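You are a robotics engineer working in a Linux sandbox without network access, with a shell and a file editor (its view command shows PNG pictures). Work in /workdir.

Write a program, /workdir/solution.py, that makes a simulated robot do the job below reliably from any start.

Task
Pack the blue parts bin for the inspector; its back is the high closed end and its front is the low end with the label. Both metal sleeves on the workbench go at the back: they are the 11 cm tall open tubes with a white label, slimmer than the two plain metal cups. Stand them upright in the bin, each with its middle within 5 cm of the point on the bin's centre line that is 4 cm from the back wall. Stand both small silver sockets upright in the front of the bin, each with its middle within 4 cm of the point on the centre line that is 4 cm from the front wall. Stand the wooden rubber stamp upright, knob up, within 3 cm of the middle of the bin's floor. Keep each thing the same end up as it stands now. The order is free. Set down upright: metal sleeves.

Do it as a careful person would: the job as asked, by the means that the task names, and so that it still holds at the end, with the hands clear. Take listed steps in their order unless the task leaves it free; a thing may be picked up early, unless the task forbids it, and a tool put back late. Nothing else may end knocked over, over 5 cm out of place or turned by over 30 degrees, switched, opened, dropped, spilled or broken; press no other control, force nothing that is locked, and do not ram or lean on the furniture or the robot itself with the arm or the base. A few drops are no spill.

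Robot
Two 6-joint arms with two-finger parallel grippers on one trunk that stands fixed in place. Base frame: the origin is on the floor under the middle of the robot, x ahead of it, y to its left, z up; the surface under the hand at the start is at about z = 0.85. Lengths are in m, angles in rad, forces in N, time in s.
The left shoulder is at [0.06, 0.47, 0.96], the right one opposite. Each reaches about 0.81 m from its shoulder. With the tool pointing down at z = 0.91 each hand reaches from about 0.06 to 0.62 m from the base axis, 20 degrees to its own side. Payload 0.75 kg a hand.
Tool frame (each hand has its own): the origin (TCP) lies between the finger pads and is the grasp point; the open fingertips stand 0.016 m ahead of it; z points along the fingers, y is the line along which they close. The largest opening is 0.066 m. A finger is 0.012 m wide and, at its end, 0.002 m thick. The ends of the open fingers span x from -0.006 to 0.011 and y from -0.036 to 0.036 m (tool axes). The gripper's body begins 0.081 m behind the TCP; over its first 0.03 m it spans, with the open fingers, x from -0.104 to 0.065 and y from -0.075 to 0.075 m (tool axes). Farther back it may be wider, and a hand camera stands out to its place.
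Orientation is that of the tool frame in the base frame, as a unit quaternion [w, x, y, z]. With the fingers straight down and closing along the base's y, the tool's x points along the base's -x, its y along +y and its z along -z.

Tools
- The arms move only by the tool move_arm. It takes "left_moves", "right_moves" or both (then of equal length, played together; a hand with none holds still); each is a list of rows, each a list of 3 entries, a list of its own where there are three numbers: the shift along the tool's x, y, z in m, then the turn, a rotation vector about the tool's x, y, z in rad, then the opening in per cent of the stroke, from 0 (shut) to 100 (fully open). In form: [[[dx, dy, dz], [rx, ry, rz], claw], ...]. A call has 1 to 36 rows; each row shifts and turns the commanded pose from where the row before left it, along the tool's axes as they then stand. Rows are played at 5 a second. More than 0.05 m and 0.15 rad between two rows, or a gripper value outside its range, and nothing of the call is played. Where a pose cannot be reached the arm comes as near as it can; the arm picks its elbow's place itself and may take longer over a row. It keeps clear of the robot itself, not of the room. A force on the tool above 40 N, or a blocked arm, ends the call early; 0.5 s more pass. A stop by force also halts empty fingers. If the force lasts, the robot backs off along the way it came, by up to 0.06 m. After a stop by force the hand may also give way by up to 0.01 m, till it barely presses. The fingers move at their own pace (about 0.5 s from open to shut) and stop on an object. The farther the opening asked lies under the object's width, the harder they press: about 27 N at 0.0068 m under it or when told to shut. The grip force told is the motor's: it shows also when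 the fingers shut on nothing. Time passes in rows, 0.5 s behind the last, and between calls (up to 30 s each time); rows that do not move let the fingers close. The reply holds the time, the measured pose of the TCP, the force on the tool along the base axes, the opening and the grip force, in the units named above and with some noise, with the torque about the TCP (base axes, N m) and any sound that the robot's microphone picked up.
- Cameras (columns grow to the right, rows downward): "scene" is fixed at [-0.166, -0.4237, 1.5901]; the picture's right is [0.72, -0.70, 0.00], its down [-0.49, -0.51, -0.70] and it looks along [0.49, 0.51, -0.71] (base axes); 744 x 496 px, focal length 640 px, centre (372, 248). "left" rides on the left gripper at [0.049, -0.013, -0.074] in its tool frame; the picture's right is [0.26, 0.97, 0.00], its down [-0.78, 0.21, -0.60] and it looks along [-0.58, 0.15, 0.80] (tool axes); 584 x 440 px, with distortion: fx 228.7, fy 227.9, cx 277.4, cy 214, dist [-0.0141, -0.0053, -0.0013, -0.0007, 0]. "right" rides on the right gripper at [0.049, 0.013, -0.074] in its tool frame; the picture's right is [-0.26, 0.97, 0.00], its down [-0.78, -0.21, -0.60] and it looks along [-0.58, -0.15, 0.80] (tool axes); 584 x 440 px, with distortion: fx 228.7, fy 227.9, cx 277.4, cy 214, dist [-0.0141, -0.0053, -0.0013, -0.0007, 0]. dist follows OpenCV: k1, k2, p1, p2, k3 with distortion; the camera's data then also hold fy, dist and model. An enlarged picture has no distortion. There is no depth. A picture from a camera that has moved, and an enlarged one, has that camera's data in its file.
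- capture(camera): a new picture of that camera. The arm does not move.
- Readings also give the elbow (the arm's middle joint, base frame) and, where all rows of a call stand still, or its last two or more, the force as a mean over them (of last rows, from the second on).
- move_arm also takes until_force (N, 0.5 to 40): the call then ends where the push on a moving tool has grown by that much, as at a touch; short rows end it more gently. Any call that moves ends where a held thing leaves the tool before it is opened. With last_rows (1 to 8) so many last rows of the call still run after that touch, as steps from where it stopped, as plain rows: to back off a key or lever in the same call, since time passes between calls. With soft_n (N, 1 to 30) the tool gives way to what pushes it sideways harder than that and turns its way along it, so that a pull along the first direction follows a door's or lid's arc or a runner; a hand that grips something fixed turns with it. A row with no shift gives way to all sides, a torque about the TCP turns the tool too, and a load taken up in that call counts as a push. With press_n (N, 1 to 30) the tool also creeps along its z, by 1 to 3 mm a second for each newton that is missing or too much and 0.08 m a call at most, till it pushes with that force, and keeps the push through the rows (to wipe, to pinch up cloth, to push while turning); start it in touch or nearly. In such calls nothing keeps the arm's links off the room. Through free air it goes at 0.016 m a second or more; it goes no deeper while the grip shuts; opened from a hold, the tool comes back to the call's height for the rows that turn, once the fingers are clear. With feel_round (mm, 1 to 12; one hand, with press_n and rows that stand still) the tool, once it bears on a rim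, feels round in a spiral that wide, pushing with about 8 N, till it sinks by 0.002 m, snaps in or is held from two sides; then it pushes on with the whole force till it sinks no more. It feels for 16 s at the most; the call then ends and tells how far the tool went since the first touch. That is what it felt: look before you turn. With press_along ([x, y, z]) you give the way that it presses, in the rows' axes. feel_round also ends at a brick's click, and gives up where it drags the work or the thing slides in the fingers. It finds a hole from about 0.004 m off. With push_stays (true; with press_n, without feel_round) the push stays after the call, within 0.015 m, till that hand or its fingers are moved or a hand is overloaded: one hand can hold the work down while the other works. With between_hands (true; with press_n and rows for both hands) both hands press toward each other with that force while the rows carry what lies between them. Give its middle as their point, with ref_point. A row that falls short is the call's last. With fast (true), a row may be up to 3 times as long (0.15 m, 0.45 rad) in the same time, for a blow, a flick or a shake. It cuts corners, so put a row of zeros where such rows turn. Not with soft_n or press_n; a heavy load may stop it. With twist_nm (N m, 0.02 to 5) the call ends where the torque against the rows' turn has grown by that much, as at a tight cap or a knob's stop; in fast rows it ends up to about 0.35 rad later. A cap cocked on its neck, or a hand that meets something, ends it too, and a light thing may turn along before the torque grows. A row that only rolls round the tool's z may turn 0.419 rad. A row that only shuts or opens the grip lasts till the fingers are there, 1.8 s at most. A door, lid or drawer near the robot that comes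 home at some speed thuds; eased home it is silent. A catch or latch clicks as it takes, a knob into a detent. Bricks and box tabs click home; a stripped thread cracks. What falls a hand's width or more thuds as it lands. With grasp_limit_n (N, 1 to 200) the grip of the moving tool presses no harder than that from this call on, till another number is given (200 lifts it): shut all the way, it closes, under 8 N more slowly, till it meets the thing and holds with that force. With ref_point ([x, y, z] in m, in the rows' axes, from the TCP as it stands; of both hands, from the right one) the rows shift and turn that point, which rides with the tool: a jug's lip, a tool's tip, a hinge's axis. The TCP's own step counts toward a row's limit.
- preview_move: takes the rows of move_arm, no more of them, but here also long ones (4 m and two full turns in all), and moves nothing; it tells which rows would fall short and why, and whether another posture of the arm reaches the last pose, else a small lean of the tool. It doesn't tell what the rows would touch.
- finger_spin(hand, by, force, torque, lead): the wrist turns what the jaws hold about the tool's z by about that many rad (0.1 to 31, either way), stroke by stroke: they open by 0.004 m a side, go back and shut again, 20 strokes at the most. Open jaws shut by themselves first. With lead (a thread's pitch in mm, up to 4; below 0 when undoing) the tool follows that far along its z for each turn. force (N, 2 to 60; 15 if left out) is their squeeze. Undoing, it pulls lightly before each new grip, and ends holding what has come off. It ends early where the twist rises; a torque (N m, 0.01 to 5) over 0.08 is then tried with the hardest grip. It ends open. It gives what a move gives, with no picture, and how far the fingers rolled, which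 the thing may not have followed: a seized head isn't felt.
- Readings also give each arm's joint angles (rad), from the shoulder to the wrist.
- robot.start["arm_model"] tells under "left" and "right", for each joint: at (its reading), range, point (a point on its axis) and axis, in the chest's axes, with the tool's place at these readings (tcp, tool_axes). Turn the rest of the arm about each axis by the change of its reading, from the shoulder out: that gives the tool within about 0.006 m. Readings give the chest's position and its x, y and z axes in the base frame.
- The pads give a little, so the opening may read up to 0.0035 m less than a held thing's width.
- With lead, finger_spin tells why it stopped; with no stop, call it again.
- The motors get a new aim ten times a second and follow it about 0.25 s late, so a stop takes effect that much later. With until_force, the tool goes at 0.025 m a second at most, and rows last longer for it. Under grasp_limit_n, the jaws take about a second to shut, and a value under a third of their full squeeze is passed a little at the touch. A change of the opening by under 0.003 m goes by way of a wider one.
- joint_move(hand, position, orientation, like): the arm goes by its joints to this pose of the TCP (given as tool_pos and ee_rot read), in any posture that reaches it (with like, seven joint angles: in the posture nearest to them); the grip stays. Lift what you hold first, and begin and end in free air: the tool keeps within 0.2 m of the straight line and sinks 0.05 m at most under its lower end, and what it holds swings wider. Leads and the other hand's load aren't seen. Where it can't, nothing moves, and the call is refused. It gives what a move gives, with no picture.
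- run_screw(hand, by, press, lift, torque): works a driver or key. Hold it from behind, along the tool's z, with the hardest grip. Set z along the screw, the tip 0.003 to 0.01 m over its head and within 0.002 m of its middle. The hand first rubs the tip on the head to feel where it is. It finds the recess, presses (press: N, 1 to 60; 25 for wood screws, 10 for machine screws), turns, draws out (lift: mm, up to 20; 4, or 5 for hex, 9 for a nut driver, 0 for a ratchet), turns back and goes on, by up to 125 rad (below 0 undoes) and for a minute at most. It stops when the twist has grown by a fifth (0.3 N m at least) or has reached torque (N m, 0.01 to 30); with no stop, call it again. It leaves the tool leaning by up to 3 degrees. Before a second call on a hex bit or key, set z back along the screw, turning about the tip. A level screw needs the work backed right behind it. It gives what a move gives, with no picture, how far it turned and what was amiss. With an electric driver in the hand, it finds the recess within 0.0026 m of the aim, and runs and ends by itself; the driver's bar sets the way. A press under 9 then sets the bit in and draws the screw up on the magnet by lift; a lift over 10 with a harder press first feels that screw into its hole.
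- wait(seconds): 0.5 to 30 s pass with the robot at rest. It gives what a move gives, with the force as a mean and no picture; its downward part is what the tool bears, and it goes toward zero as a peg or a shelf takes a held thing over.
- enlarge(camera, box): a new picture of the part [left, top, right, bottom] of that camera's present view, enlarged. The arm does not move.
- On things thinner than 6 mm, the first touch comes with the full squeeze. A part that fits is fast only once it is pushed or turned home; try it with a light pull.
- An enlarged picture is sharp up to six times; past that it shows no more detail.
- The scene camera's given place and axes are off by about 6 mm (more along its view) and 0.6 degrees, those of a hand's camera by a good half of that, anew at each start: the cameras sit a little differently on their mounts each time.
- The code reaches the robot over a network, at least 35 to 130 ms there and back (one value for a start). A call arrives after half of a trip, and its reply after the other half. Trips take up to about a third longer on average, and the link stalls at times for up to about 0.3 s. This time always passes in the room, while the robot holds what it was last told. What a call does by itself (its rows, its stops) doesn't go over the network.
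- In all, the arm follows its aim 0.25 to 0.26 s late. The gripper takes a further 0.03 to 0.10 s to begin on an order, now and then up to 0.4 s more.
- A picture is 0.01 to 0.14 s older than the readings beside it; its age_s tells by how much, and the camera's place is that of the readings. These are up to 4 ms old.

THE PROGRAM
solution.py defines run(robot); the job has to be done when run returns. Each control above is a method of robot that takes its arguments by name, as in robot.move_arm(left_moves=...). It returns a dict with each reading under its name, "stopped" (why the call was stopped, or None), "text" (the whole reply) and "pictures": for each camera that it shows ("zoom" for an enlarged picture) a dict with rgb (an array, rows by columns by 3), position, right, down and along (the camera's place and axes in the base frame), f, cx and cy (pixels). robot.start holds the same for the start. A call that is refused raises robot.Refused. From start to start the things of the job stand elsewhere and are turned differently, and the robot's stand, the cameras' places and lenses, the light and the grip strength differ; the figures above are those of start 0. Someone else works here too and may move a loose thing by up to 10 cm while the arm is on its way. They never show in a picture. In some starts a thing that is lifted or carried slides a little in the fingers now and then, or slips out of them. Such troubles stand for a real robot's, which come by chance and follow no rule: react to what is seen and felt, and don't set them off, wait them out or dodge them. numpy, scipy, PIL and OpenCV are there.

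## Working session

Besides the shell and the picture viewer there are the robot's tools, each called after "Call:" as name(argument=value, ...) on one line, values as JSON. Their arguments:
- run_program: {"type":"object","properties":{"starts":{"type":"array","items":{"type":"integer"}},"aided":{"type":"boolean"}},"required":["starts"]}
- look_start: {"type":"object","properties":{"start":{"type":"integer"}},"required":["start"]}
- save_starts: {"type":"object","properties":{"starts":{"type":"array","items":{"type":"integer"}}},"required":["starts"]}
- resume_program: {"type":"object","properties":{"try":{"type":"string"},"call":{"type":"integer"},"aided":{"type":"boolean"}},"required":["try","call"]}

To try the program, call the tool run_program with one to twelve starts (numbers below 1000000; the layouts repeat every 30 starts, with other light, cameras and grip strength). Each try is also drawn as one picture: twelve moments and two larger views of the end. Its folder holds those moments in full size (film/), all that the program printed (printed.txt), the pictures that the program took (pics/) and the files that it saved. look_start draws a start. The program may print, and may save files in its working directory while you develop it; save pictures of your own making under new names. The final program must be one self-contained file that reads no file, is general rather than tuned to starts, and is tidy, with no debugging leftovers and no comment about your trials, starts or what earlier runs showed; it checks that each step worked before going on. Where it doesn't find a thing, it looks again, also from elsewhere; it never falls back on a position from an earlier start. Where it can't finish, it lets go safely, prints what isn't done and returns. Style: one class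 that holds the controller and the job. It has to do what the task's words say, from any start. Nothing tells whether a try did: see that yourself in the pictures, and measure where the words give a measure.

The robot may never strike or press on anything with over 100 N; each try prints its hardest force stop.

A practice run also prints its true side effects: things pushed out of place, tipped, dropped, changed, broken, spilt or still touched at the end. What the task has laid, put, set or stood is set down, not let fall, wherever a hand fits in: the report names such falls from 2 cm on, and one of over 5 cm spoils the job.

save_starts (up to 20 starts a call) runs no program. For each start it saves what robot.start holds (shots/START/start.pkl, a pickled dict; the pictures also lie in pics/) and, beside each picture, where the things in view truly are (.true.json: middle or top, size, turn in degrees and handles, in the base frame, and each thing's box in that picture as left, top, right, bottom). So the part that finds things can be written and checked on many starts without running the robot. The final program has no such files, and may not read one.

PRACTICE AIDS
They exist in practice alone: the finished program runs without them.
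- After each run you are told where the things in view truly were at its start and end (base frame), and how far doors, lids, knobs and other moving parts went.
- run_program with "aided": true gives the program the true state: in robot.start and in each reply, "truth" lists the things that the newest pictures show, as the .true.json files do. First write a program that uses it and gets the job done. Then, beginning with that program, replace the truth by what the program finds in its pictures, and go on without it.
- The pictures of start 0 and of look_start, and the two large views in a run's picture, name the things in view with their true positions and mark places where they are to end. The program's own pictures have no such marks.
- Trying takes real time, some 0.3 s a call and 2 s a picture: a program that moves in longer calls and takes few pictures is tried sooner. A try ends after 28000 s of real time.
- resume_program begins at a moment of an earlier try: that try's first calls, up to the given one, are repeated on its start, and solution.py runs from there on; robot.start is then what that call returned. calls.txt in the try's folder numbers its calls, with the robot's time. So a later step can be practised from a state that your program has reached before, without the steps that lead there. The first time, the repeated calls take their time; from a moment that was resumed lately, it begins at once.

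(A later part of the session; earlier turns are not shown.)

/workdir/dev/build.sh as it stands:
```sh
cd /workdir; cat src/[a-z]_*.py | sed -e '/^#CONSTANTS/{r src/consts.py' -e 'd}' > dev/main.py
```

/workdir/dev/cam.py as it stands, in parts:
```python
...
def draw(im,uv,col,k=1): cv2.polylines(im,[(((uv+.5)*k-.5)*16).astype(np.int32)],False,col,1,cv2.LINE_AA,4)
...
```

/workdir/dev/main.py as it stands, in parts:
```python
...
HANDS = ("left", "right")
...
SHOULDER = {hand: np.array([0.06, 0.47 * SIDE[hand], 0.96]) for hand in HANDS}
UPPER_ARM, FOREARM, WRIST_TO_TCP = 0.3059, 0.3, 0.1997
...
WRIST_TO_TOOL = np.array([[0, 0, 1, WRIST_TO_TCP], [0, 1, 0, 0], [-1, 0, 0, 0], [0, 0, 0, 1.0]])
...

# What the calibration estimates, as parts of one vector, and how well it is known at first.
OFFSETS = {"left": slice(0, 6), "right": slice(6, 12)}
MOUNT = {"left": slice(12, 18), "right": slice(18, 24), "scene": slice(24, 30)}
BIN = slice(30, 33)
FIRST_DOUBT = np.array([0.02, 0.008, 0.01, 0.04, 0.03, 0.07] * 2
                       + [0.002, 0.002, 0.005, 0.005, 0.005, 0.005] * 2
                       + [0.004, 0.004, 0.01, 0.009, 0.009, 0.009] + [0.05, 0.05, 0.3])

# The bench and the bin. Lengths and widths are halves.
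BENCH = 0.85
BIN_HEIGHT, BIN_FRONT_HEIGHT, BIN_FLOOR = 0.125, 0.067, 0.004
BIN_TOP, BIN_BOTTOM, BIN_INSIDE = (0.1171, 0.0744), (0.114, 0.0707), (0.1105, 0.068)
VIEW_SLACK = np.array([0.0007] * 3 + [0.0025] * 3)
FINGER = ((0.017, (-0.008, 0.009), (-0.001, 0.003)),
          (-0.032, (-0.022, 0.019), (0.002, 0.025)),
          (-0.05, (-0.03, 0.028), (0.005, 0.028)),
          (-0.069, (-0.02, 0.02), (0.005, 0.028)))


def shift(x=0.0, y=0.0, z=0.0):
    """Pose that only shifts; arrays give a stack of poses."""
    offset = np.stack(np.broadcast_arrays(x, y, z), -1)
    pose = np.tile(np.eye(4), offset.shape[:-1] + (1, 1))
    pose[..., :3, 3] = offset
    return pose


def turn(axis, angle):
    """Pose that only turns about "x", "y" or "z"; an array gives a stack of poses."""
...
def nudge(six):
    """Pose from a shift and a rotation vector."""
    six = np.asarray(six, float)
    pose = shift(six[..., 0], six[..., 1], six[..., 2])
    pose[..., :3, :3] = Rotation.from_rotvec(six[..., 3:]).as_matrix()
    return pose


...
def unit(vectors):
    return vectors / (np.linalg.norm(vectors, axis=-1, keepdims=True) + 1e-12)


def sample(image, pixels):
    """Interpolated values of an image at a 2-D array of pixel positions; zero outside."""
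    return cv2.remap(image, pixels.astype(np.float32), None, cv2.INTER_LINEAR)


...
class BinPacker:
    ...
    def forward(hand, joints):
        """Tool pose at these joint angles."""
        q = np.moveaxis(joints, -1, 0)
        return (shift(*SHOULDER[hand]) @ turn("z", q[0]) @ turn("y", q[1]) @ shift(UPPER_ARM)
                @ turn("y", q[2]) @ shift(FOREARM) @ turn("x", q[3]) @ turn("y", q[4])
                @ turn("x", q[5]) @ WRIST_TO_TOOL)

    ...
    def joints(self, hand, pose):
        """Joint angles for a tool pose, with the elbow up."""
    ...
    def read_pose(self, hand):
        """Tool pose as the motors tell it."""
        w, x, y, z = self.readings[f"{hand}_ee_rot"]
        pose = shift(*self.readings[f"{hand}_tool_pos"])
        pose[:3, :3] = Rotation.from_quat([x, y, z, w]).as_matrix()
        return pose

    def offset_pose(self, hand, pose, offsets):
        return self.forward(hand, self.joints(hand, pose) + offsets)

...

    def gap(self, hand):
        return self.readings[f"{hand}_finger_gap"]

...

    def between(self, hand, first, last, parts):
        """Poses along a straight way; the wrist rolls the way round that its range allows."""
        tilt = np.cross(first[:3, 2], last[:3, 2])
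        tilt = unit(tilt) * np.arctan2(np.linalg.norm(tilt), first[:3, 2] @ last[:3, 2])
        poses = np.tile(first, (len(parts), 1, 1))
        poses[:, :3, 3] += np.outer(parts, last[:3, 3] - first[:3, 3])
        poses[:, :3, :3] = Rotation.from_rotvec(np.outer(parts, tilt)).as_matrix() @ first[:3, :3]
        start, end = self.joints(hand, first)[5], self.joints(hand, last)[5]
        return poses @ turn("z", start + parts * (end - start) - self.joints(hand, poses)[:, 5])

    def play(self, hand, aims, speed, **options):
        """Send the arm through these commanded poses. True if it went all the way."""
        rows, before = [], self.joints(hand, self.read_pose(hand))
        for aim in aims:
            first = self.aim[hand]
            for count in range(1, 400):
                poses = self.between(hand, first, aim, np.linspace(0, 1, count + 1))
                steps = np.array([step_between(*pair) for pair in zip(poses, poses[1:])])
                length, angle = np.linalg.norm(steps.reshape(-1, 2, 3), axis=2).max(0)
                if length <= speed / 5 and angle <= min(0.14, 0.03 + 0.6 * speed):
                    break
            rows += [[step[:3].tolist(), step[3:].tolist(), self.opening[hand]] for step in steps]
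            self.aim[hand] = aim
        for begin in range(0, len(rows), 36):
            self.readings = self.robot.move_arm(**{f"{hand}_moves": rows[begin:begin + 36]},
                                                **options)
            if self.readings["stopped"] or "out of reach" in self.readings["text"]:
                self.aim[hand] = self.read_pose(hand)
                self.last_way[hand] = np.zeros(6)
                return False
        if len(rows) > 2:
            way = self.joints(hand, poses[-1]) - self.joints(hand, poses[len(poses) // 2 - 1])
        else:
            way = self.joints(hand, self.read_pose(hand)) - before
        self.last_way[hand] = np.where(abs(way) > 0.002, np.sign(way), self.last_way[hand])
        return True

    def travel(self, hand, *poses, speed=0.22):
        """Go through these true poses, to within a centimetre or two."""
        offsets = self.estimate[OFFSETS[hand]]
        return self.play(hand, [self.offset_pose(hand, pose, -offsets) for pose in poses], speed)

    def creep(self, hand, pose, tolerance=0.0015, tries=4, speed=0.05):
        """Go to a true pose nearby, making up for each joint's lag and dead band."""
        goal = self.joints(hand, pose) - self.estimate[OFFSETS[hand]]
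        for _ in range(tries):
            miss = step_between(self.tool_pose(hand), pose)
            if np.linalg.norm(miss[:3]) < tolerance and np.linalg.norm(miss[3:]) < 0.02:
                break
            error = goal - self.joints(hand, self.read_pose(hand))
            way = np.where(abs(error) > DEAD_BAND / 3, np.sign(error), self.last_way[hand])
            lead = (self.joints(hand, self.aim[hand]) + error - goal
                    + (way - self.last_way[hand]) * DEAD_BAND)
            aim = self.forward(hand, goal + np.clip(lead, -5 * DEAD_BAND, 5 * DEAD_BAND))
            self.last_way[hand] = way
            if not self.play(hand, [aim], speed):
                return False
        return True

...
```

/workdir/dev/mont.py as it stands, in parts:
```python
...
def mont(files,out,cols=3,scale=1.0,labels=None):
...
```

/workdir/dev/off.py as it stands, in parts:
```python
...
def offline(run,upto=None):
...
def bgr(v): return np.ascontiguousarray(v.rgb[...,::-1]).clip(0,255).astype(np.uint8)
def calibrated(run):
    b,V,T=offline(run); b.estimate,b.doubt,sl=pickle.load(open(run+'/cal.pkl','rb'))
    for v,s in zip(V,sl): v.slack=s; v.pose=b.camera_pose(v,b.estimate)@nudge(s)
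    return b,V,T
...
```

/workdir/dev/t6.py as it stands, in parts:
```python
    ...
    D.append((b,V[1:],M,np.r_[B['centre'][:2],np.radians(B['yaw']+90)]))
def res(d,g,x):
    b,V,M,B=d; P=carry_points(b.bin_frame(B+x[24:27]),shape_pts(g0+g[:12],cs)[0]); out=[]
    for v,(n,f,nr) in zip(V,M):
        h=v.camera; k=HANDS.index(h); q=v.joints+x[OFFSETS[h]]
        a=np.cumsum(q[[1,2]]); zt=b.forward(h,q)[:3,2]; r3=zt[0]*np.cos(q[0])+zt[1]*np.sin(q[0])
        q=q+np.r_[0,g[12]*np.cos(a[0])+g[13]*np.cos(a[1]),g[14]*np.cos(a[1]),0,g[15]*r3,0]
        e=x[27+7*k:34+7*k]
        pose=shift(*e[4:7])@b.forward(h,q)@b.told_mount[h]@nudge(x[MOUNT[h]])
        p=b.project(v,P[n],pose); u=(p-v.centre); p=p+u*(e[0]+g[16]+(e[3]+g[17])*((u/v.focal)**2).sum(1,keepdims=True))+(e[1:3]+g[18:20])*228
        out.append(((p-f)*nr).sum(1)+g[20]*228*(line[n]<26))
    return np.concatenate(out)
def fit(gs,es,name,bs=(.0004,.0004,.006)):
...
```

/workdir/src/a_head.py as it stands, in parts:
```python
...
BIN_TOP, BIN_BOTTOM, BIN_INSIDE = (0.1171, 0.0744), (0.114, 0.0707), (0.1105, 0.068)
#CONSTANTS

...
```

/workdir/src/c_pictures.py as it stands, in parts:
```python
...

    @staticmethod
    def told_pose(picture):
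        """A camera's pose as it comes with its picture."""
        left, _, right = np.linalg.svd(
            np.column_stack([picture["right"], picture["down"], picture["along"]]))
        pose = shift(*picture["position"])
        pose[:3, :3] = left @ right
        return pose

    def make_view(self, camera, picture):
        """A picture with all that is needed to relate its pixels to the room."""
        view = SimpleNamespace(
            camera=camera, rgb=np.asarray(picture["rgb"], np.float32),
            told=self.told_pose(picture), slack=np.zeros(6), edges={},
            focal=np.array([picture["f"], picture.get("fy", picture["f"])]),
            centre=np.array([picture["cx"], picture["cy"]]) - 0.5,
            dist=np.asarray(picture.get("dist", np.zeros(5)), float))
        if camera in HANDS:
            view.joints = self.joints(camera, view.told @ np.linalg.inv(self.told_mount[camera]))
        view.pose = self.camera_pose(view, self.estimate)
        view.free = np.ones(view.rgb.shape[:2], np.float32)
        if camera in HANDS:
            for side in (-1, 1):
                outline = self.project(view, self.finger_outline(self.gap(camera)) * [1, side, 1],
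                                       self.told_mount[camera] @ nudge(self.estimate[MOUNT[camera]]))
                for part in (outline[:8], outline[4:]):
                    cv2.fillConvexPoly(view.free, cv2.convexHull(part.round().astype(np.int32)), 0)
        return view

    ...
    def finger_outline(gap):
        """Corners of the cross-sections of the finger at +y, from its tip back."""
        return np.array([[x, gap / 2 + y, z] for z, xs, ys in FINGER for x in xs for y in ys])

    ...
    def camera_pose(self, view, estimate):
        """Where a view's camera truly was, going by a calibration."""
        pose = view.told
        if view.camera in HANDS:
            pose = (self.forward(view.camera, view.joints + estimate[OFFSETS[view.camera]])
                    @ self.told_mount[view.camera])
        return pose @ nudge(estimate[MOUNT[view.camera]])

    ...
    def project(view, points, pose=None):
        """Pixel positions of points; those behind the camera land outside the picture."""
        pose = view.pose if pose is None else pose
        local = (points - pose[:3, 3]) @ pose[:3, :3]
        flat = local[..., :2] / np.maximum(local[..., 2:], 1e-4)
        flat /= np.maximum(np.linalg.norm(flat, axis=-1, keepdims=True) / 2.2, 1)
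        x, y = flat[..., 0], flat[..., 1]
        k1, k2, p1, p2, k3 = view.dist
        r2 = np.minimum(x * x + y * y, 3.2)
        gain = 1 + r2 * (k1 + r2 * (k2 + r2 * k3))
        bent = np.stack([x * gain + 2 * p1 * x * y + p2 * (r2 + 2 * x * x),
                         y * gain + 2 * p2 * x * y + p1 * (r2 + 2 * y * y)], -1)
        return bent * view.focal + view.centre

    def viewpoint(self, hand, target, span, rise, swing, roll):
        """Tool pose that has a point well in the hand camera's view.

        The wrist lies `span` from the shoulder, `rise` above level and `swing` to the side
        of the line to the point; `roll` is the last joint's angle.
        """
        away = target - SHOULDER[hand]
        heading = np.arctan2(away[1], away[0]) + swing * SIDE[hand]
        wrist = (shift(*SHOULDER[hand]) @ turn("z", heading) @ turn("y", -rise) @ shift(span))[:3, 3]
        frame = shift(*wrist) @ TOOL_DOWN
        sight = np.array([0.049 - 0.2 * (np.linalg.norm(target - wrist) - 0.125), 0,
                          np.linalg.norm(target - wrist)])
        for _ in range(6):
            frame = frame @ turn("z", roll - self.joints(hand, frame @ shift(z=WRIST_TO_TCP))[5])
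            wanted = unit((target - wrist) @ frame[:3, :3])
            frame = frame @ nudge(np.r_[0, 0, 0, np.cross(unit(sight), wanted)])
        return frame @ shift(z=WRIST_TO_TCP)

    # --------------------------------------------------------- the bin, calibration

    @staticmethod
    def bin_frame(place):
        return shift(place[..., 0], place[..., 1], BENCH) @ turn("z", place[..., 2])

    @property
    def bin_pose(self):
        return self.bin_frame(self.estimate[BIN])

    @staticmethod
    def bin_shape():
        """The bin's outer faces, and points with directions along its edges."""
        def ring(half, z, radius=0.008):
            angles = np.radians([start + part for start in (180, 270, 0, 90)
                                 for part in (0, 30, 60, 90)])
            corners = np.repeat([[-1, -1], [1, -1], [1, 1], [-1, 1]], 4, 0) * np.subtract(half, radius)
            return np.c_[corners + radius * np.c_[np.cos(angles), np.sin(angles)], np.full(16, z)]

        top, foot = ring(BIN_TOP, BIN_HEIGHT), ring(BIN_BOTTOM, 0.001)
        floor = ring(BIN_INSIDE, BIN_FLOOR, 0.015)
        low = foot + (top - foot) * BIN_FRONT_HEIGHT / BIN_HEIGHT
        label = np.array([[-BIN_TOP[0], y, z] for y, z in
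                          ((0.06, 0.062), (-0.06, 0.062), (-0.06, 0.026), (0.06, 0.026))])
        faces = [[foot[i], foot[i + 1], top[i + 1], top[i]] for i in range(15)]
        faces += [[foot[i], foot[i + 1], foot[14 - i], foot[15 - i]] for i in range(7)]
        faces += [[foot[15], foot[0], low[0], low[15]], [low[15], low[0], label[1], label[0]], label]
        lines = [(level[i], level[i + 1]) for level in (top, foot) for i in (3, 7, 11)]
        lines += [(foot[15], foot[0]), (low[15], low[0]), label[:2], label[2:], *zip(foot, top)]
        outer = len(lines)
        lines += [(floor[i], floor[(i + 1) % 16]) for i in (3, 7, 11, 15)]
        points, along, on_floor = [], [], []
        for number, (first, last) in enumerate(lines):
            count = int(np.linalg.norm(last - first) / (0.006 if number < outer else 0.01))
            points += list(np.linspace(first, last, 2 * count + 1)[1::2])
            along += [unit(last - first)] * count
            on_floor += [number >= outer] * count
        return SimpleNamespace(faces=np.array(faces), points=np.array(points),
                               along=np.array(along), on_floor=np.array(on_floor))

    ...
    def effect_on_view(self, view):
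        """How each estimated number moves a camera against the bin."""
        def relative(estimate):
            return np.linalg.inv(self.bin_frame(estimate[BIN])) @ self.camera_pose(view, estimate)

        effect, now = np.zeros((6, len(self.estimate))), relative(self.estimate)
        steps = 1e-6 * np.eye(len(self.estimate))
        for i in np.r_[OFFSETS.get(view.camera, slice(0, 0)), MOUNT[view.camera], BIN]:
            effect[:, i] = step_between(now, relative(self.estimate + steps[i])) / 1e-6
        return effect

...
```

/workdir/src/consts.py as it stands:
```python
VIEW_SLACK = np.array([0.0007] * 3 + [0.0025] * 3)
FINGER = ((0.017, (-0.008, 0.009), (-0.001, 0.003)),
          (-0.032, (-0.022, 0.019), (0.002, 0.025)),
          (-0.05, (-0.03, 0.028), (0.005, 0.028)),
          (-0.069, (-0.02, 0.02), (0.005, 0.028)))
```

```bash
cd /workdir && python - <<'E'
s=open('dev/t6.py').read()
s=s.replace("pose=shift(*e[4:7])@b.forward(h,q)","pose=shift(*e[4:7])@shift(*(SHOULDER[h]-[0,0,.127]))@nudge([0,0,0,e[0],e[1],0])@shift(*-(SHOULDER[h]-[0,0,.127]))@fwd(h,q,e[2],e[3])")
s=s.replace("p=p+u*(e[0]+g[16]+(e[3]+g[17])*((u/v.focal)**2).sum(1,keepdims=True))+(e[1:3]+g[18:20])*228","")
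s=s.replace("def res(","""def fwd(hand,q,a,b): return (shift(*SHOULDER[hand]) @ turn("z", q[0]) @ turn("y", q[1]) @ shift(UPPER_ARM+a)@ turn("y", q[2]) @ shift(FOREARM+b) @ turn("x", q[3]) @ turn("y", q[4])@ turn("x", q[5]) @ WRIST_TO_TOOL)
def res(""")
s=s[:s.index("X=fit(")]+"""
X=fit(S+[z]*8+[.003],[z]*4+[.004]*3,'base'); print(np.array(X)[:,24:]*1e3)
X=fit(S+[z]*8+[.003],[.01]*2+[z]*5,'tilt'); print(np.array(X)[:,24:]*1e3)
X=fit(S+[z]*8+[.003],[z]*2+[.003]*2+[z]*3,'links'); print(np.array(X)[:,24:]*1e3)
X=fit(S+[.01]*4+[z]*4+[.003],[.01]*2+[.003]*2+[.004]*3,'all'); print(np.array(X)[:,24:]*1e3)
for d in D: print([np.round(d[0].robot.start['arm_model'][h]['joints'][1]['point'] if 'joints' in d[0].robot.start['arm_model'][h] else 0,4).tolist() for h in HANDS], d[0].robot.start.get('chest position'))
"""
open('dev/t7.py','w').write(s)
E
python dev/t7.py | grep -v -e '^ rms' -e '^ mean' -e '^  -\?0\.' 
```

```text
base cost 0.7467 med 0.329 
 shape [117.07, 73.89, 122.0, 113.78, 70.98, 1.0, 3.94, 108.66, 66.43, 5.94, 63.48, 8.92] rest [-0.   0.  -0.  -0.   0.   0.   0.   0.   1.9] 
[[ 0.1  0.   1.4  0.   0.   0.   0.   0.1 -1.9 -3.1  0.   0.  -0.   0.  -6.8 -2.5 -3.7]
 [-0.1 -0.   2.   0.   0.   0.   0.   3.5 -0.6 -2.8  0.   0.  -0.   0.   3.4  1.3 -3.6]
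 [ 0.1 -0.   3.9 -0.  -0.  -0.  -0.  -1.7  2.3  1.   0.   0.  -0.   0.  -7.1  1.1 -3.9]
 [ 0.  -0.  -1.1  0.  -0.   0.   0.  -2.2  0.3 -1.3 -0.  -0.   0.  -0.  -0.7  0.5  1.5]
 [-0.1  0.   1.3 -0.   0.  -0.   0.   2.2  0.4 -1.9 -0.  -0.  -0.   0.   2.9 -1.3 -2.1]
 [ 0.1  0.1  3.   0.  -0.  -0.  -0.   0.2 -2.8 -0.4  0.   0.   0.   0.  -9.2 -3.8 -2.6]
 [ 0.  -0.   2.4  0.   0.  -0.  -0.  -1.3  0.6 -1.1  0.   0.   0.   0.   1.   0.3 -2. ]
 [-0.1 -0.   4.3  0.  -0.   0.   0.   3.6 -2.  -3.1 -0.   0.   0.   0.   1.9  2.1 -3.3]
 [-0.  -0.  -6.7  0.  -0.  -0.  -0.  -3.5 -0.2 -1.2 -0.  -0.  -0.   0.   5.5  0.7 -0.9]
 [ 0.   0.  -1.1 -0.   0.   0.   0.  -0.1 -0.8 -0.5 -0.  -0.  -0.   0.   0.1  0.2 -1.2]
 [-0.  -0.   3.7  0.   0.   0.   0.   2.2  0.4 -7.1 -0.  -0.  -0.  -0.  -2.   0.1 -1.7]
 [-0.1  0.  -2.   0.  -0.  -0.   0.   1.3  0.4 -3.4  0.   0.  -0.  -0.   5.9 -0.7 -3.7]]
tilt cost 0.7989 med 0.357 
 shape [117.18, 73.94, 122.51, 113.98, 71.07, 1.0, 3.85, 108.82, 66.51, 5.83, 63.64, 9.05] rest [ 0.  -0.  -0.  -0.   0.   0.   0.   0.   1.4] 
[[  0.6   0.7   1.8   9.3   4.2   0.    0.    0.   -0.   -0.   11.8  -1.3  -0.   -0.   -0.   -0.   -0. ]
 [ -0.5  -0.1   1.9   4.8   3.9   0.    0.    0.   -0.   -0.   -5.5   8.6   0.    0.    0.    0.    0. ]
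 [  1.    0.2   7.9  -4.1  -6.3  -0.   -0.   -0.    0.   -0.    7.9   1.5  -0.   -0.   -0.   -0.   -0. ]
 [  0.2  -0.2  -1.4   0.8  -2.1  -0.   -0.   -0.    0.   -0.   -2.6  -3.4   0.   -0.   -0.    0.    0. ]
 [ -0.3   0.    0.5   1.5  10.7  -0.    0.    0.    0.   -0.   -5.4   0.7  -0.   -0.    0.   -0.   -0. ]
 [  0.7   0.9   3.4  11.1  -3.2   0.    0.    0.   -0.    0.   11.4  -9.6  -0.   -0.   -0.   -0.   -0. ]
 [  0.1  -0.4   1.7   2.    0.4  -0.   -0.   -0.    0.   -0.    1.1   4.1   0.    0.    0.    0.   -0. ]
 [ -0.8   0.2   5.   15.   -1.5   0.    0.    0.   -0.    0.   -8.9   5.2   0.    0.    0.    0.    0. ]
 [ -0.6  -0.8 -14.6   1.9  -4.   -0.   -0.   -0.    0.   -0.  -10.    0.1   0.    0.    0.    0.    0. ]
 [ -0.1   0.1  -0.7   0.2   5.1   0.    0.    0.   -0.    0.   -2.4  -4.1  -0.    0.    0.   -0.   -0. ]
 [  0.3   0.1   7.   13.   11.    0.   -0.   -0.    0.   -0.    1.6  -2.4  -0.   -0.   -0.   -0.   -0. ]
 [ -0.5  -0.4  -5.1   4.2  -3.1  -0.   -0.    0.    0.   -0.   -3.8   4.8  -0.   -0.    0.    0.   -0. ]]
links cost 0.7871 med 0.347 
 shape [117.12, 73.95, 122.75, 113.94, 70.98, 1.0, 3.73, 108.74, 66.54, 6.17, 63.91, 9.16] rest [-0.   0.  -0.  -0.   0.   0.   0.   0.   1.4] 
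  -1.1   0.2   0.   -0.   -0. ]
[[  0.3   0.3   0.9   0.    0.    1.    1.9  -0.   -0.   -0.   -0.    0.   -4.2  -2.1  -0.   -0.   -0. ]
 [ -0.2  -0.1   2.8   0.    0.    1.2   1.9   0.   -0.   -0.   -0.    0.   -0.7   2.9   0.    0.   -0. ]
 [  0.6   0.    8.5  -0.   -0.   -0.3  -1.7  -0.    0.    0.    0.    0.   -2.2  -2.   -0.   -0.   -0. ]
 [  0.1  -0.1  -0.7   0.   -0.   -0.2  -0.6  -0.    0.   -0.   -0.   -0.    1.   -0.6  -0.    0.    0. ]
 [ -0.4  -0.1   1.4  -0.    0.   -0.6   1.5   0.    0.   -0.   -0.    0.   -1.3   1.3   0.   -0.   -0. ]
 [  0.5   0.6   2.5   0.   -0.    0.4   1.3   0.   -0.   -0.    0.    0.   -2.4  -4.8  -0.   -0.   -0. ]
 [  0.   -0.1   2.3   0.    0.   -0.5  -1.2  -0.    0.   -0.    0.    0.    0.5   0.7   0.    0.   -0. ]
 [ -0.3   0.1   3.8   0.   -0.    0.8   3.4   0.   -0.   -0.   -0.    0.    0.8   2.    0.    0.   -0. ]
 [ -0.5  -0.4 -14.    0.   -0.   -0.5  -0.8  -0.    0.   -0.   -0.   -0.    1.1   2.9   0.    0.    0. ]
 [  0.1   0.1  -1.1  -0.    0.    0.6   0.3  -0.   -0.   -0.   -0.   -0.   -0.8   1.6  -0.   -0.   -0. ]
 [ -0.1  -0.1   6.5   0.    0.    1.5   0.1   0.    0.   -0.   -0.   -0.   -2.9  -0.7   0.    0.   -0. ]
 [ -0.6  -0.3  -5.3   0.   -0.   -1.2   0.6   0.    0.   -0.   -0.    0.   -1.6   1.6   0.    0.   -0. ]]
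all cost 0.7095 med 0.303 
 shape [117.11, 73.87, 121.9, 113.78, 71.0, 1.0, 4.07, 108.83, 66.44, 5.62, 63.47, 8.83] rest [-1.4  2.5 -6.5 -0.9  0.   0.   0.   0.   2. ] 
[[  0.1   0.    0.5   9.3   3.4   2.2   0.6  -1.3   0.1  -2.2  -2.2   4.4  -1.5   0.8  -6.7  -2.8  -2.6]
 [ -0.1  -0.    1.7   1.2   1.3   1.3   0.8   2.6   0.7  -2.9   0.1   2.7  -0.5   0.4   3.2   0.9  -2.9]
 [  0.1  -0.    3.3  -1.9  -6.   -0.4  -0.2  -1.9   1.5   0.2   3.8   0.5  -1.    0.9  -7.4   1.4  -4.2]
 [  0.   -0.   -1.8   1.5  -2.3   0.1  -0.1  -2.5   0.4  -1.1  -3.6  -0.9   1.   -1.1  -0.8   0.2   1.2]
 [ -0.    0.    0.7   0.3   9.5  -0.8  -0.2   1.5  -0.2  -0.7  -1.6   0.5  -0.7   0.3   2.7  -1.1  -1.5]
 [  0.1   0.1   2.7  10.1  -3.3  -0.1  -0.9  -0.3  -2.5   1.9   2.1   0.7  -0.2   1.3 -10.   -4.1  -2.8]
 [  0.   -0.    2.2   4.5   2.5   0.1  -1.3  -1.4   0.8   0.3   4.6   0.7   0.8   0.7   0.6  -0.3  -2.9]
 [ -0.1   0.    4.2   6.4  -9.6   0.7   0.3   3.8  -1.4  -3.2  -0.3  -1.1   1.    0.6   1.7   1.   -3.8]
 [ -0.    0.   -7.3   1.2  -4.1   0.1  -0.9  -3.4  -0.6  -1.1  -3.5  -6.9  -0.1   0.2   5.9   0.3  -1.1]
 [  0.    0.   -0.1  -0.5   4.6   0.3  -0.4   0.1  -0.2   0.    1.7 -10.2  -0.9   2.7  -0.2   0.1  -2.8]
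 [ -0.   -0.    3.9  12.1  11.3   2.7  -0.1   1.4   3.2  -3.3   1.5  -2.1  -2.8  -1.   -0.2   1.   -1.5]
 [ -0.1  -0.   -2.3   0.1  -7.8  -0.1  -0.5   1.7  -0.   -4.3   5.6   1.6  -1.7  -0.9   6.6   0.2  -3.4]]
[0, 0] [0.0003, 0.0001, 0.9601]
[0, 0] [0.0001, 0.0002, 0.9601]
[0, 0] [0.0, -0.0, 0.9601]
[0, 0] [-0.0002, -0.0002, 0.9599]
[0, 0] [0.0003, -0.0001, 0.9601]
[0, 0] [0.0001, -0.0001, 0.9599]
[0, 0] [-0.0, -0.0001, 0.9599]
[0, 0] [-0.0, -0.0001, 0.96]
[0, 0] [0.0001, -0.0001, 0.9603]
[0, 0] [-0.0001, -0.0001, 0.96]
[0, 0] [0.0, -0.0001, 0.9602]
[0, 0] [-0.0, -0.0, 0.9599]
```

```bash
cd /workdir && python - <<'E'
s=open('dev/t7.py').read()
s=s[:s.index("X=fit(")]+"X=fit(S+[z]*9,[.01]*2+[z]*2+[.004]*3,'all')\n"
open('dev/t7.py','w').write(s)
E
python dev/t7.py; cat > dev/t8.py <<'E'
from off import *
ims=[]
for run in ('runs/007_start30','runs/007_start41'):
    b,V,T=calibrated(run)
    for h in HANDS:
        m=np.max([v.rgb for v in V if v.camera==h],0); v=[v for v in V if v.camera==h][0]
        k=3; im=cv2.resize((255*(m[...,::-1]/255)**.6).astype(np.uint8),None,fx=k,fy=k,interpolation=cv2.INTER_CUBIC)
        for side in(-1,1):
            P=b.finger_outline(.066)*[1,side,1]; p=b.project(v,P,b.told_mount[h]@nudge(b.estimate[MOUNT[h]]))
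            for j in range(4): draw(im,p[j::4],(0,255,0),k); draw(im,p[4*j+np.array([0,1,3,2,0])],(0,0,255),k)
        ims.append(im[100*k:300*k,110*k:450*k])
mont(ims,'dev/a.jpg',2,.8)
E
python dev/t8.py
```

```text
all cost 0.7291 med 0.314 
 shape [117.49, 74.17, 122.78, 114.34, 71.57, 1.0, 3.97, 108.84, 66.5, 5.85, 64.24, 9.65] rest [-0. -0. -0. -0.  0.  0.  0.  0.  0.] 
 rms [10.8  4.   8.4 29.5 26.4 39.8 14.6  5.3  6.8 37.3 32.9 39.1  2.5  1.2  4.8  4.9  2.7  1.6  2.1  1.5  5.5  3.   3.1  2.   0.1  0.   3.3  6.4  6.4  0.   0.   2.3  1.4  1.9  2.9  4.1  0.   0.   4.9  1.6  2.3] 
 mean [ -6.1  -0.3  -5.6  21.7   7.7 -13.   -1.1  -2.3  -1.5  -0.6   1.3  -7.3  -1.1  -0.   -0.3  -0.4  -0.7  -0.1  -0.2  -0.4  -1.2  -0.7  -0.7  -0.5   0.    0.    0.8   4.7   0.8   0.    0.    0.3  -0.4  -1.   -1.    1.2
  -0.    0.   -0.5  -0.2  -1.7]
```

View /workdir/dev/a.jpg

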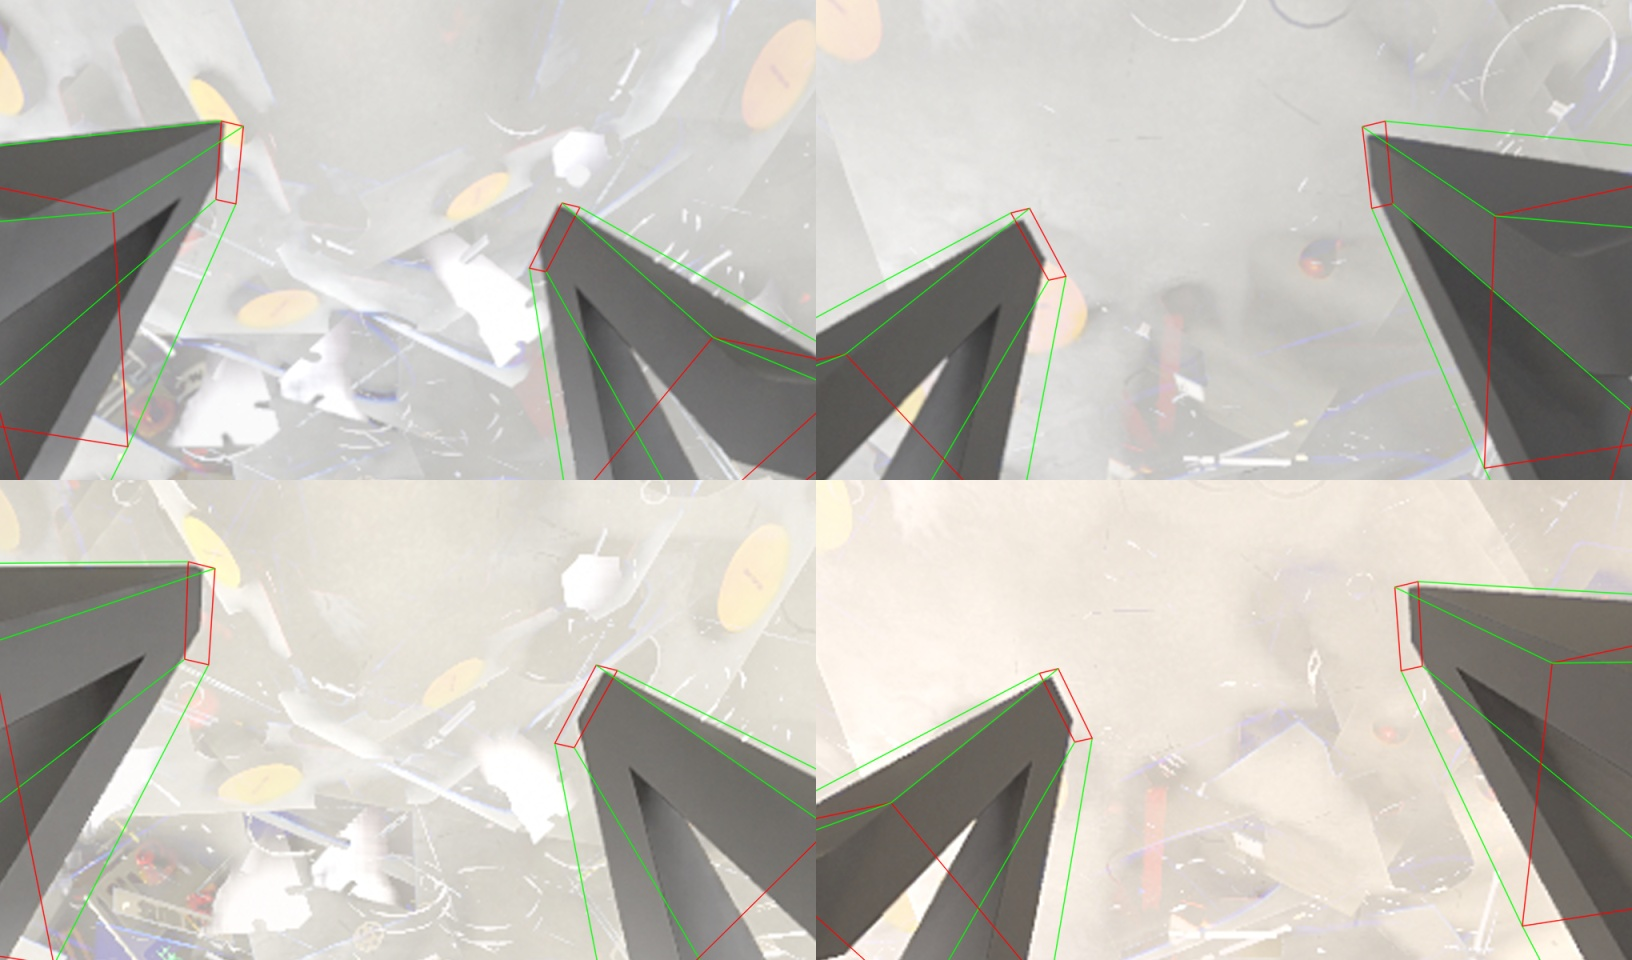

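```bash
cd /workdir && python - <<'E'
s=open('src/a_head.py').read()
a=s.index('# What the calibration'); b=s.index('#CONSTANTS')
s=s[:a]+'''# What the calibration estimates, as parts of one vector, and how well it is known at first.
OFFSETS = {"left": slice(0, 6), "right": slice(6, 12)}
STAND = {"left": slice(12, 18), "right": slice(18, 24)}
MOUNT = {"left": slice(24, 30), "right": slice(30, 36), "scene": slice(36, 42)}
BIN = slice(42, 45)
FIRST_DOUBT = np.array([0.02, 0.007, 0.008, 0.04, 0.035, 0.05] * 2
                       + [0.004, 0.003, 0.002, 0.005, 0.005, 0.001] * 2
                       + [0.003, 0.003, 0.006, 0.005, 0.005, 0.005] * 2
                       + [0.005, 0.005, 0.01, 0.01, 0.01, 0.01] + [0.05, 0.05, 0.3])
VIEW_SLACK = np.array([0.0007] * 3 + [0.0025] * 3)

# The bench and the bin. Lengths and widths are halves.
BENCH = 0.85
BIN_HEIGHT, BIN_FRONT_HEIGHT, BIN_FLOOR = 0.123, 0.0645, 0.004
BIN_TOP, BIN_BOTTOM, BIN_INSIDE = (0.1175, 0.0742), (0.1143, 0.0716), (0.1088, 0.0665)
'''+s[b:]
open('src/a_head.py','w').write(s)

open('src/consts.py','w').write('''FINGER = ((0.017, (-0.008, 0.009), (-0.001, 0.003)),
          (-0.032, (-0.022, 0.019), (0.002, 0.025)),
          (-0.05, (-0.03, 0.028), (0.005, 0.028)),
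          (-0.069, (-0.02, 0.02), (0.005, 0.028)))
FINGER_CORNERS = np.array([[-0.013, 0.046, -0.01], [-0.006, 0.034, 0.016], [0.006, 0.034, 0.016], [0.012, 0.035, -0.01]])
''')

s=open('src/b_motion.py').read()
a=s.index('    def offset_pose'); b=s.index('    def gap(')
s=s[:a]+'''    @staticmethod
    def stand(hand, estimate):
        """How an arm as a whole sits off its told place."""
        return shift(*SHOULDER[hand]) @ nudge(estimate[STAND[hand]]) @ shift(*-SHOULDER[hand])

    def true_pose(self, hand, motors, estimate):
        """Where the tool truly is when the motors read these angles."""
        return self.stand(hand, estimate) @ self.forward(hand, motors + estimate[OFFSETS[hand]])

    def motors_for(self, hand, pose):
        """What the motors read when the tool truly is at this pose."""
        pose = np.linalg.inv(self.stand(hand, self.estimate)) @ pose
        return self.joints(hand, pose) - self.estimate[OFFSETS[hand]]

    def motors(self, hand):
        return self.joints(hand, self.read_pose(hand))

    def tool_pose(self, hand):
        return self.true_pose(hand, self.motors(hand), self.estimate)

'''+s[b:]
s=s.replace('''        offsets = self.estimate[OFFSETS[hand]]
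        return self.play(hand, [self.offset_pose(hand, pose, -offsets) for pose in poses], speed)''','''        return self.play(hand, self.forward(hand, self.motors_for(hand, np.array(poses))), speed)''')
s=s.replace("goal = self.joints(hand, pose) - self.estimate[OFFSETS[hand]]","goal = self.motors_for(hand, pose)")
a=s.index('    def between')
s=s[:a]+s[a:].replace("self.joints(hand, self.read_pose(hand))","self.motors(hand)")
open('src/b_motion.py','w').write(s)

s=open('src/c_pictures.py').read()
a=s.index('        view = SimpleNamespace('); b=s.index('        if camera in HANDS:\n            view.joints')
s=s[:a]+'''        lens = np.array([[picture["f"], 0, picture["cx"] - 0.5],
                         [0, picture.get("fy", picture["f"]), picture["cy"] - 0.5], [0, 0, 1]])
        rgb = np.asarray(picture["rgb"], np.float32)
        straight = cv2.initUndistortRectifyMap(
            lens, np.asarray(picture.get("dist", np.zeros(5)), float), None, lens,
            rgb.shape[1::-1], cv2.CV_32FC1)
        rgb = cv2.remap(rgb, *straight, cv2.INTER_CUBIC, borderMode=cv2.BORDER_REPLICATE)
        view = SimpleNamespace(camera=camera, rgb=rgb.clip(0, 255), focal=np.diag(lens)[:2],
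                               centre=lens[:2, 2], told=self.told_pose(picture), slack=np.zeros(6))
'''+s[b:]
a=s.index('        flat /= np.maximum(np.linalg.norm(flat'); b=s.index('    def viewpoint')
s=s[:a]+'''        return np.clip(flat, -20, 20) * view.focal + view.centre

'''+s[b:]
s=s.replace('''            pose = (self.forward(view.camera, view.joints + estimate[OFFSETS[view.camera]])
                    @ self.told_mount[view.camera])''','''            pose = self.true_pose(view.camera, view.joints, estimate) @ self.told_mount[view.camera]''')
s=s.replace('''        for i in np.r_[OFFSETS.get(view.camera, slice(0, 0)), MOUNT[view.camera], BIN]:''','''        parts = [part[view.camera] for part in (OFFSETS, STAND, MOUNT) if view.camera in part]
        for i in np.r_[(*parts, BIN)]:''')
s=s.replace('''        def ring(half, z, radius=0.008):
''','''        def ring(half, z, front_radius=0.0095, back_radius=0.004):
            radius = np.repeat([front_radius, back_radius, back_radius, front_radius], 4)[:, None]
''').replace("ring(BIN_INSIDE, BIN_FLOOR, 0.015)","ring(BIN_INSIDE, BIN_FLOOR + 0.002, 0.015, 0.015)")
s=s.replace("lines += [(foot[15], foot[0]), (low[15], low[0]), label[:2], label[2:], *zip(foot, top)]","lines += [(low[15], low[0]), *zip(foot, top)]")
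s=s.replace('''    # --------------------------------------------------------- the bin, calibration
''','''    # --------------------------------------------------------- the bin, calibration

    def match_fingers(self, view, brightness, mount, reach):
        """Points on the open fingers' edges, where they are found, and the edges' normals."""
        parts = np.linspace(0.2, 0.8, 8)[:, None, None]
        corners = np.array([FINGER_CORNERS, (FINGER_CORNERS * [1, -1, 1])[::-1]])
        first, last = corners[:, :-1].reshape(-1, 3), corners[:, 1:].reshape(-1, 3)
        points, ahead = [(first + (parts + lead) * (last - first)).reshape(-1, 3) for lead in (0, 0.1)]
        pixels = self.project(view, points, mount)
        normals = unit((self.project(view, ahead, mount) - pixels)[:, ::-1] * [-1, 1])
        steps = np.arange(-reach - 1, reach + 1.01, 0.125)
        line = sample(brightness, pixels[:, None] + steps[:, None] * normals[:, None])
        best = (line[:, 16:] - line[:, :-16]).argmax(1) + 8
        return points, pixels + steps[best, None] * normals, normals

    def calibrate_mount(self, hand, views):
        """Fit a hand camera's mount to the fingers, which stay dark in all of its views."""
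        views = [view for view in views if view.camera == hand]
        brightness = np.percentile([view.rgb.mean(2) for view in views], 75, axis=0).astype(np.float32)
        part = MOUNT[hand]
        certainty = np.diag(FIRST_DOUBT[part] ** -2.0)
        for reach in (30, 20, 10, 5, 3, 3):
            mounts = self.told_mount[hand] @ nudge(self.estimate[part] + 1e-6 * np.eye(7, 6, -1))
            points, found, normals = self.match_fingers(views[0], brightness, mounts[0], reach)
            miss, *moved = [((self.project(views[0], points, mount) - found) * normals).sum(1)
                            for mount in mounts]
            slope = (np.array(moved) - miss) / 1e-6
            trust = 0.08 / ((reach / 6) ** 2 + miss ** 2)
            self.doubt[part, part] = np.linalg.inv((slope * trust) @ slope.T + certainty)
            self.estimate[part] -= self.doubt[part, part] @ (
                (slope * trust) @ miss + certainty @ self.estimate[part])
        return found, normals, miss
''')
open('src/c_pictures.py','w').write(s)
E
sh dev/build.sh
cat > dev/t8.py <<'E'
from off import *
import main
from scipy.optimize import least_squares
D=[]
for run in sorted(glob.glob('runs/007_*')):
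    b,V,T=offline(run)
    for h in HANDS:
        f,n,m=b.calibrate_mount(h,V); v=[v for v in V if v.camera==h][0]
        D.append((b,SimpleNamespace(focal=v.focal,centre=v.centre),h,f,n)); print(run[-2:],h,b.estimate[MOUNT[h]]*1e3,np.median(abs(m)).round(2),abs(m).max().round(2))
def res(x):
    C=FINGER_CORNERS+x[:12].reshape(4,3); A=x[12:24].reshape(4,3); parts=np.linspace(.2,.8,8)[:,None,None]
    c=np.array([C+A,((C-A)*[1,-1,1])[::-1]]); a,l=c[:,:-1].reshape(-1,3),c[:,1:].reshape(-1,3); P=(a+parts*(l-a)).reshape(-1,3); out=[x[:12]/np.array([[.01,.01,.0001],[.003]*3,[.003]*3,[.01,.01,.0001]]).ravel(),x[12:24]/asym]
    for k,(b,v,h,f,n) in enumerate(D):
        m=x[24+6*k:30+6*k]; out+=[m/[.002,.002,.005,.003,.003,.003],((b.project(v,P,b.told_mount[h]@nudge(m))-f)*n).sum(1)]
    return np.concatenate(out)
for asym in(1e-6,.002):
    r=least_squares(res,np.zeros(24+6*len(D)),x_scale=.001,method='lm'); print(r.cost,np.round(FINGER_CORNERS+r.x[:12].reshape(4,3),5).tolist(),r.x[12:24]*1e3); M=r.x[24:].reshape(-1,6); print(M.mean(0)*1e3,M.std(0)*1e3, r.fun[24:].reshape(len(D),-1)[:,6:].std())
E
python dev/t8.py
```

```text
30 left [-1.5  1.5 -1.  -0.2 -0.4  0.3] 1.37 3.0
30 right [ 1.6 -2.1 -3.6  0.5  0.6 -0.5] 0.56 3.0
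33 left [-1.  -0.9  1.2  0.4 -0.3 -0.5] 1.87 3.0
33 right [ 1.8  1.3 -0.  -0.   0.5  1.2] 1.62 3.0
34 left [-0.2 -0.1 -3.   0.2 -0.1 -0.5] 1.25 3.0
34 right [ 2.2  1.2 -0.2 -0.3  0.7 -0.6] 2.0 3.0
36 left [-1.1  0.2 -3.7 -0.1 -0.2  0.3] 1.75 3.0
36 right [-1.7  0.3  0.3  0.  -0.4  0.3] 1.31 3.0
37 left [-0.7 -1.7  1.3  0.6 -0.2  0.3] 2.06 3.0
37 right [ 0.7  1.  -0.9 -0.1  0.3 -0.1] 0.81 2.87
41 left [ 0.3 -1.7 -2.1  0.4  0.1 -0.5] 1.37 3.0
41 right [ 0.2  0.   0.4  0.1  0.1 -0.2] 1.87 3.0
47 left [-2.   0.5  1.4 -0.1 -0.7 -0.2] 2.06 3.0
47 right [0.7 0.4 0.4 0.2 0.2 0.4] 0.87 3.0
48 left [-0.3  2.1 -1.  -0.7 -0.1  1. ] 0.75 3.0
48 right [ 1.3  0.2 -2.6  0.2  0.3  1.8] 2.25 3.0
51 left [ 0.1  0.6  2.2  0.1  0.  -1. ] 1.5 3.0
51 right [ 1.9  2.4 -1.2 -0.8  0.5  0.1] 1.37 3.0
54 left [-1.  -1.   0.3  0.4 -0.4  0.1] 1.37 3.0
54 right [ 0.6 -0.9 -1.8  0.4  0.2  0.4] 1.75 3.0
56 left [ 0.9 -1.  -3.6  0.3  0.4  0. ] 1.94 3.0
56 right [-0.9  0.6 -4.8 -0.2 -0.3 -0.3] 2.12 3.0
59 left [-1.3  0.1  1.3 -0.  -0.4 -0.3] 1.12 3.0
59 right [-0.9 -1.4 -1.6  0.4 -0.3 -0.2] 1.56 3.0
1742.721763398715 [[-0.01332, 0.0464, -0.01], [-0.0052, 0.03323, 0.01459], [0.00615, 0.03321, 0.01534], [0.01246, 0.03417, -0.01]] [-0. -0. -0. -0.  0. -0.  0. -0.  0.  0.  0.  0.]
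[-0.  -0.2  0.2  0.   0.   0.1] [1.2 1.3 2.2 1.2 0.8 3.5] 1.723597509791698
1726.2757295860922 [[-0.0133, 0.04637, -0.01], [-0.00519, 0.03322, 0.01458], [0.00616, 0.03319, 0.01532], [0.01246, 0.03417, -0.01]] [ 0.3 -0.3  0.3 -1.   0.6  1.1  0.4 -0.4 -0.5 -0.4  0.8 -0. ]
[-0.  -0.2  0.2  0.   0.   0. ] [1.2 1.3 2.2 1.2 0.8 3.5] 1.715037426840874
```

```bash
cd /workdir && sed -i 's/normals = unit((self.project(view, ahead, mount) - pixels)\[:, ::-1\] \* \[-1, 1\])/normals = unit((self.project(view, ahead, mount) - pixels)[:, ::-1] * [1, -1])/' src/c_pictures.py && sh dev/build.sh && python dev/t8.py
```

```text
30 left [-0.1  1.1 -1.7 -0.1  0.1 -0. ] 1.62 3.0
30 right [ 1.9 -0.2  2.8  0.1  0.6 -0.5] 1.44 3.0
33 left [-2.4 -0.9  3.4  0.4 -0.8 -0.2] 1.69 3.0
33 right [ 1.9  1.   1.3 -0.3  0.6 -0.2] 2.12 3.0
34 left [-1.8 -0.3  1.2  0.2 -0.6 -0.3] 1.44 3.0
34 right [-1.9  2.5  0.3 -0.5 -0.6 -0.3] 1.87 3.0
36 left [-0.7  0.7 -0.8 -0.2 -0.2  0.5] 0.75 3.0
36 right [ 2.2  1.  -2.1 -0.2  0.6 -0.5] 1.62 3.0
37 left [ 1.5  0.9 -0.7 -0.3  0.5  0.7] 2.25 3.0
37 right [-1.3  2.1 -4.3 -0.5 -0.5  0. ] 1.5 3.0
41 left [ 0.2 -0.6  3.9  0.   0.1  0.2] 2.06 3.0
41 right [-0.6  1.   0.6 -0.4 -0.3 -0.8] 1.5 3.0
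47 left [-0.   1.1  0.1 -0.3  0.1  0.6] 1.69 3.0
47 right [-0.7  0.4 -0.6  0.2 -0.2  0.9] 1.75 3.0
48 left [-0.2  2.8 -5.  -0.6  0.1  0.4] 0.62 3.0
48 right [ 0.6  1.5 -1.3 -0.1  0.2 -0.4] 1.5 3.0
51 left [-2.3  0.4 -1.1  0.  -0.7 -0.4] 1.5 3.0
51 right [ 0.3  3.1 -3.1 -0.6  0.1 -0.3] 2.0 3.0
54 left [-1.6  1.2  1.3 -0.3 -0.5  0. ] 2.19 3.0
54 right [ 1.1  0.1 -2.  -0.   0.3 -0.3] 2.0 3.0
56 left [-0.8 -0.4 -1.2  0.  -0.2  0.2] 2.31 3.0
56 right [-0.3  1.9  0.8 -0.2 -0.2  0.8] 0.75 3.0
59 left [-2.5  0.5  1.9  0.1 -0.8  0.4] 1.69 3.0
59 right [-0.7 -0.4  3.3 -0.  -0.2 -0.1] 1.94 3.0
1822.2670162533323 [[-0.01129, 0.04499, -0.01], [-0.00544, 0.03382, 0.01596], [0.00698, 0.03356, 0.01657], [0.01373, 0.03411, -0.01001]] [ 0.  0.  0. -0. -0. -0.  0.  0.  0. -0. -0. -0.]
[-0.3 -0.1  0.4 -0.1 -0.2  0.1] [1.4 1.3 2.6 1.6 0.7 2.9] 1.7640600048310473
1801.4744191777072 [[-0.01139, 0.04509, -0.01], [-0.00545, 0.03383, 0.016], [0.00692, 0.0336, 0.01669], [0.01374, 0.03409, -0.01001]] [-1.   1.6 -0.3  0.4 -0.  -1.   0.1  0.5  0.3 -0.  -0.   0.1]
[-0.  -0.1  0.4 -0.1  0.   0. ] [1.4 1.2 2.6 1.6 0.7 3. ] 1.7536464739048743
```

```bash
cd /workdir && cat > dev/t9.py <<'E'
from off import *
b,V,T=offline('runs/007_start30'); ims=[]
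for h in HANDS:
    W=[v for v in V if v.camera==h]; br=np.percentile([view.rgb.mean(2) for view in W], 75, axis=0).astype(np.float32)
    P,f,n=b.match_fingers(W[0],br,b.told_mount[h],20); p=b.project(W[0],P,b.told_mount[h]); im=cv2.cvtColor(br.astype(np.uint8),8)
    for a,c,m in zip(p,f,n): draw(im,np.array([a,a+8*m]),(0,255,0)); cv2.circle(im,tuple(c.astype(int)),1,(0,0,255))
    ims.append(im)
mont(ims+[bgr(W[0])],'dev/a.jpg',3)
E
python dev/t9.py; grep -n "normals = unit((self" dev/main.py
```

```text
362:        normals = unit((self.project(view, ahead, mount) - pixels)[:, ::-1] * [1, -1])
```

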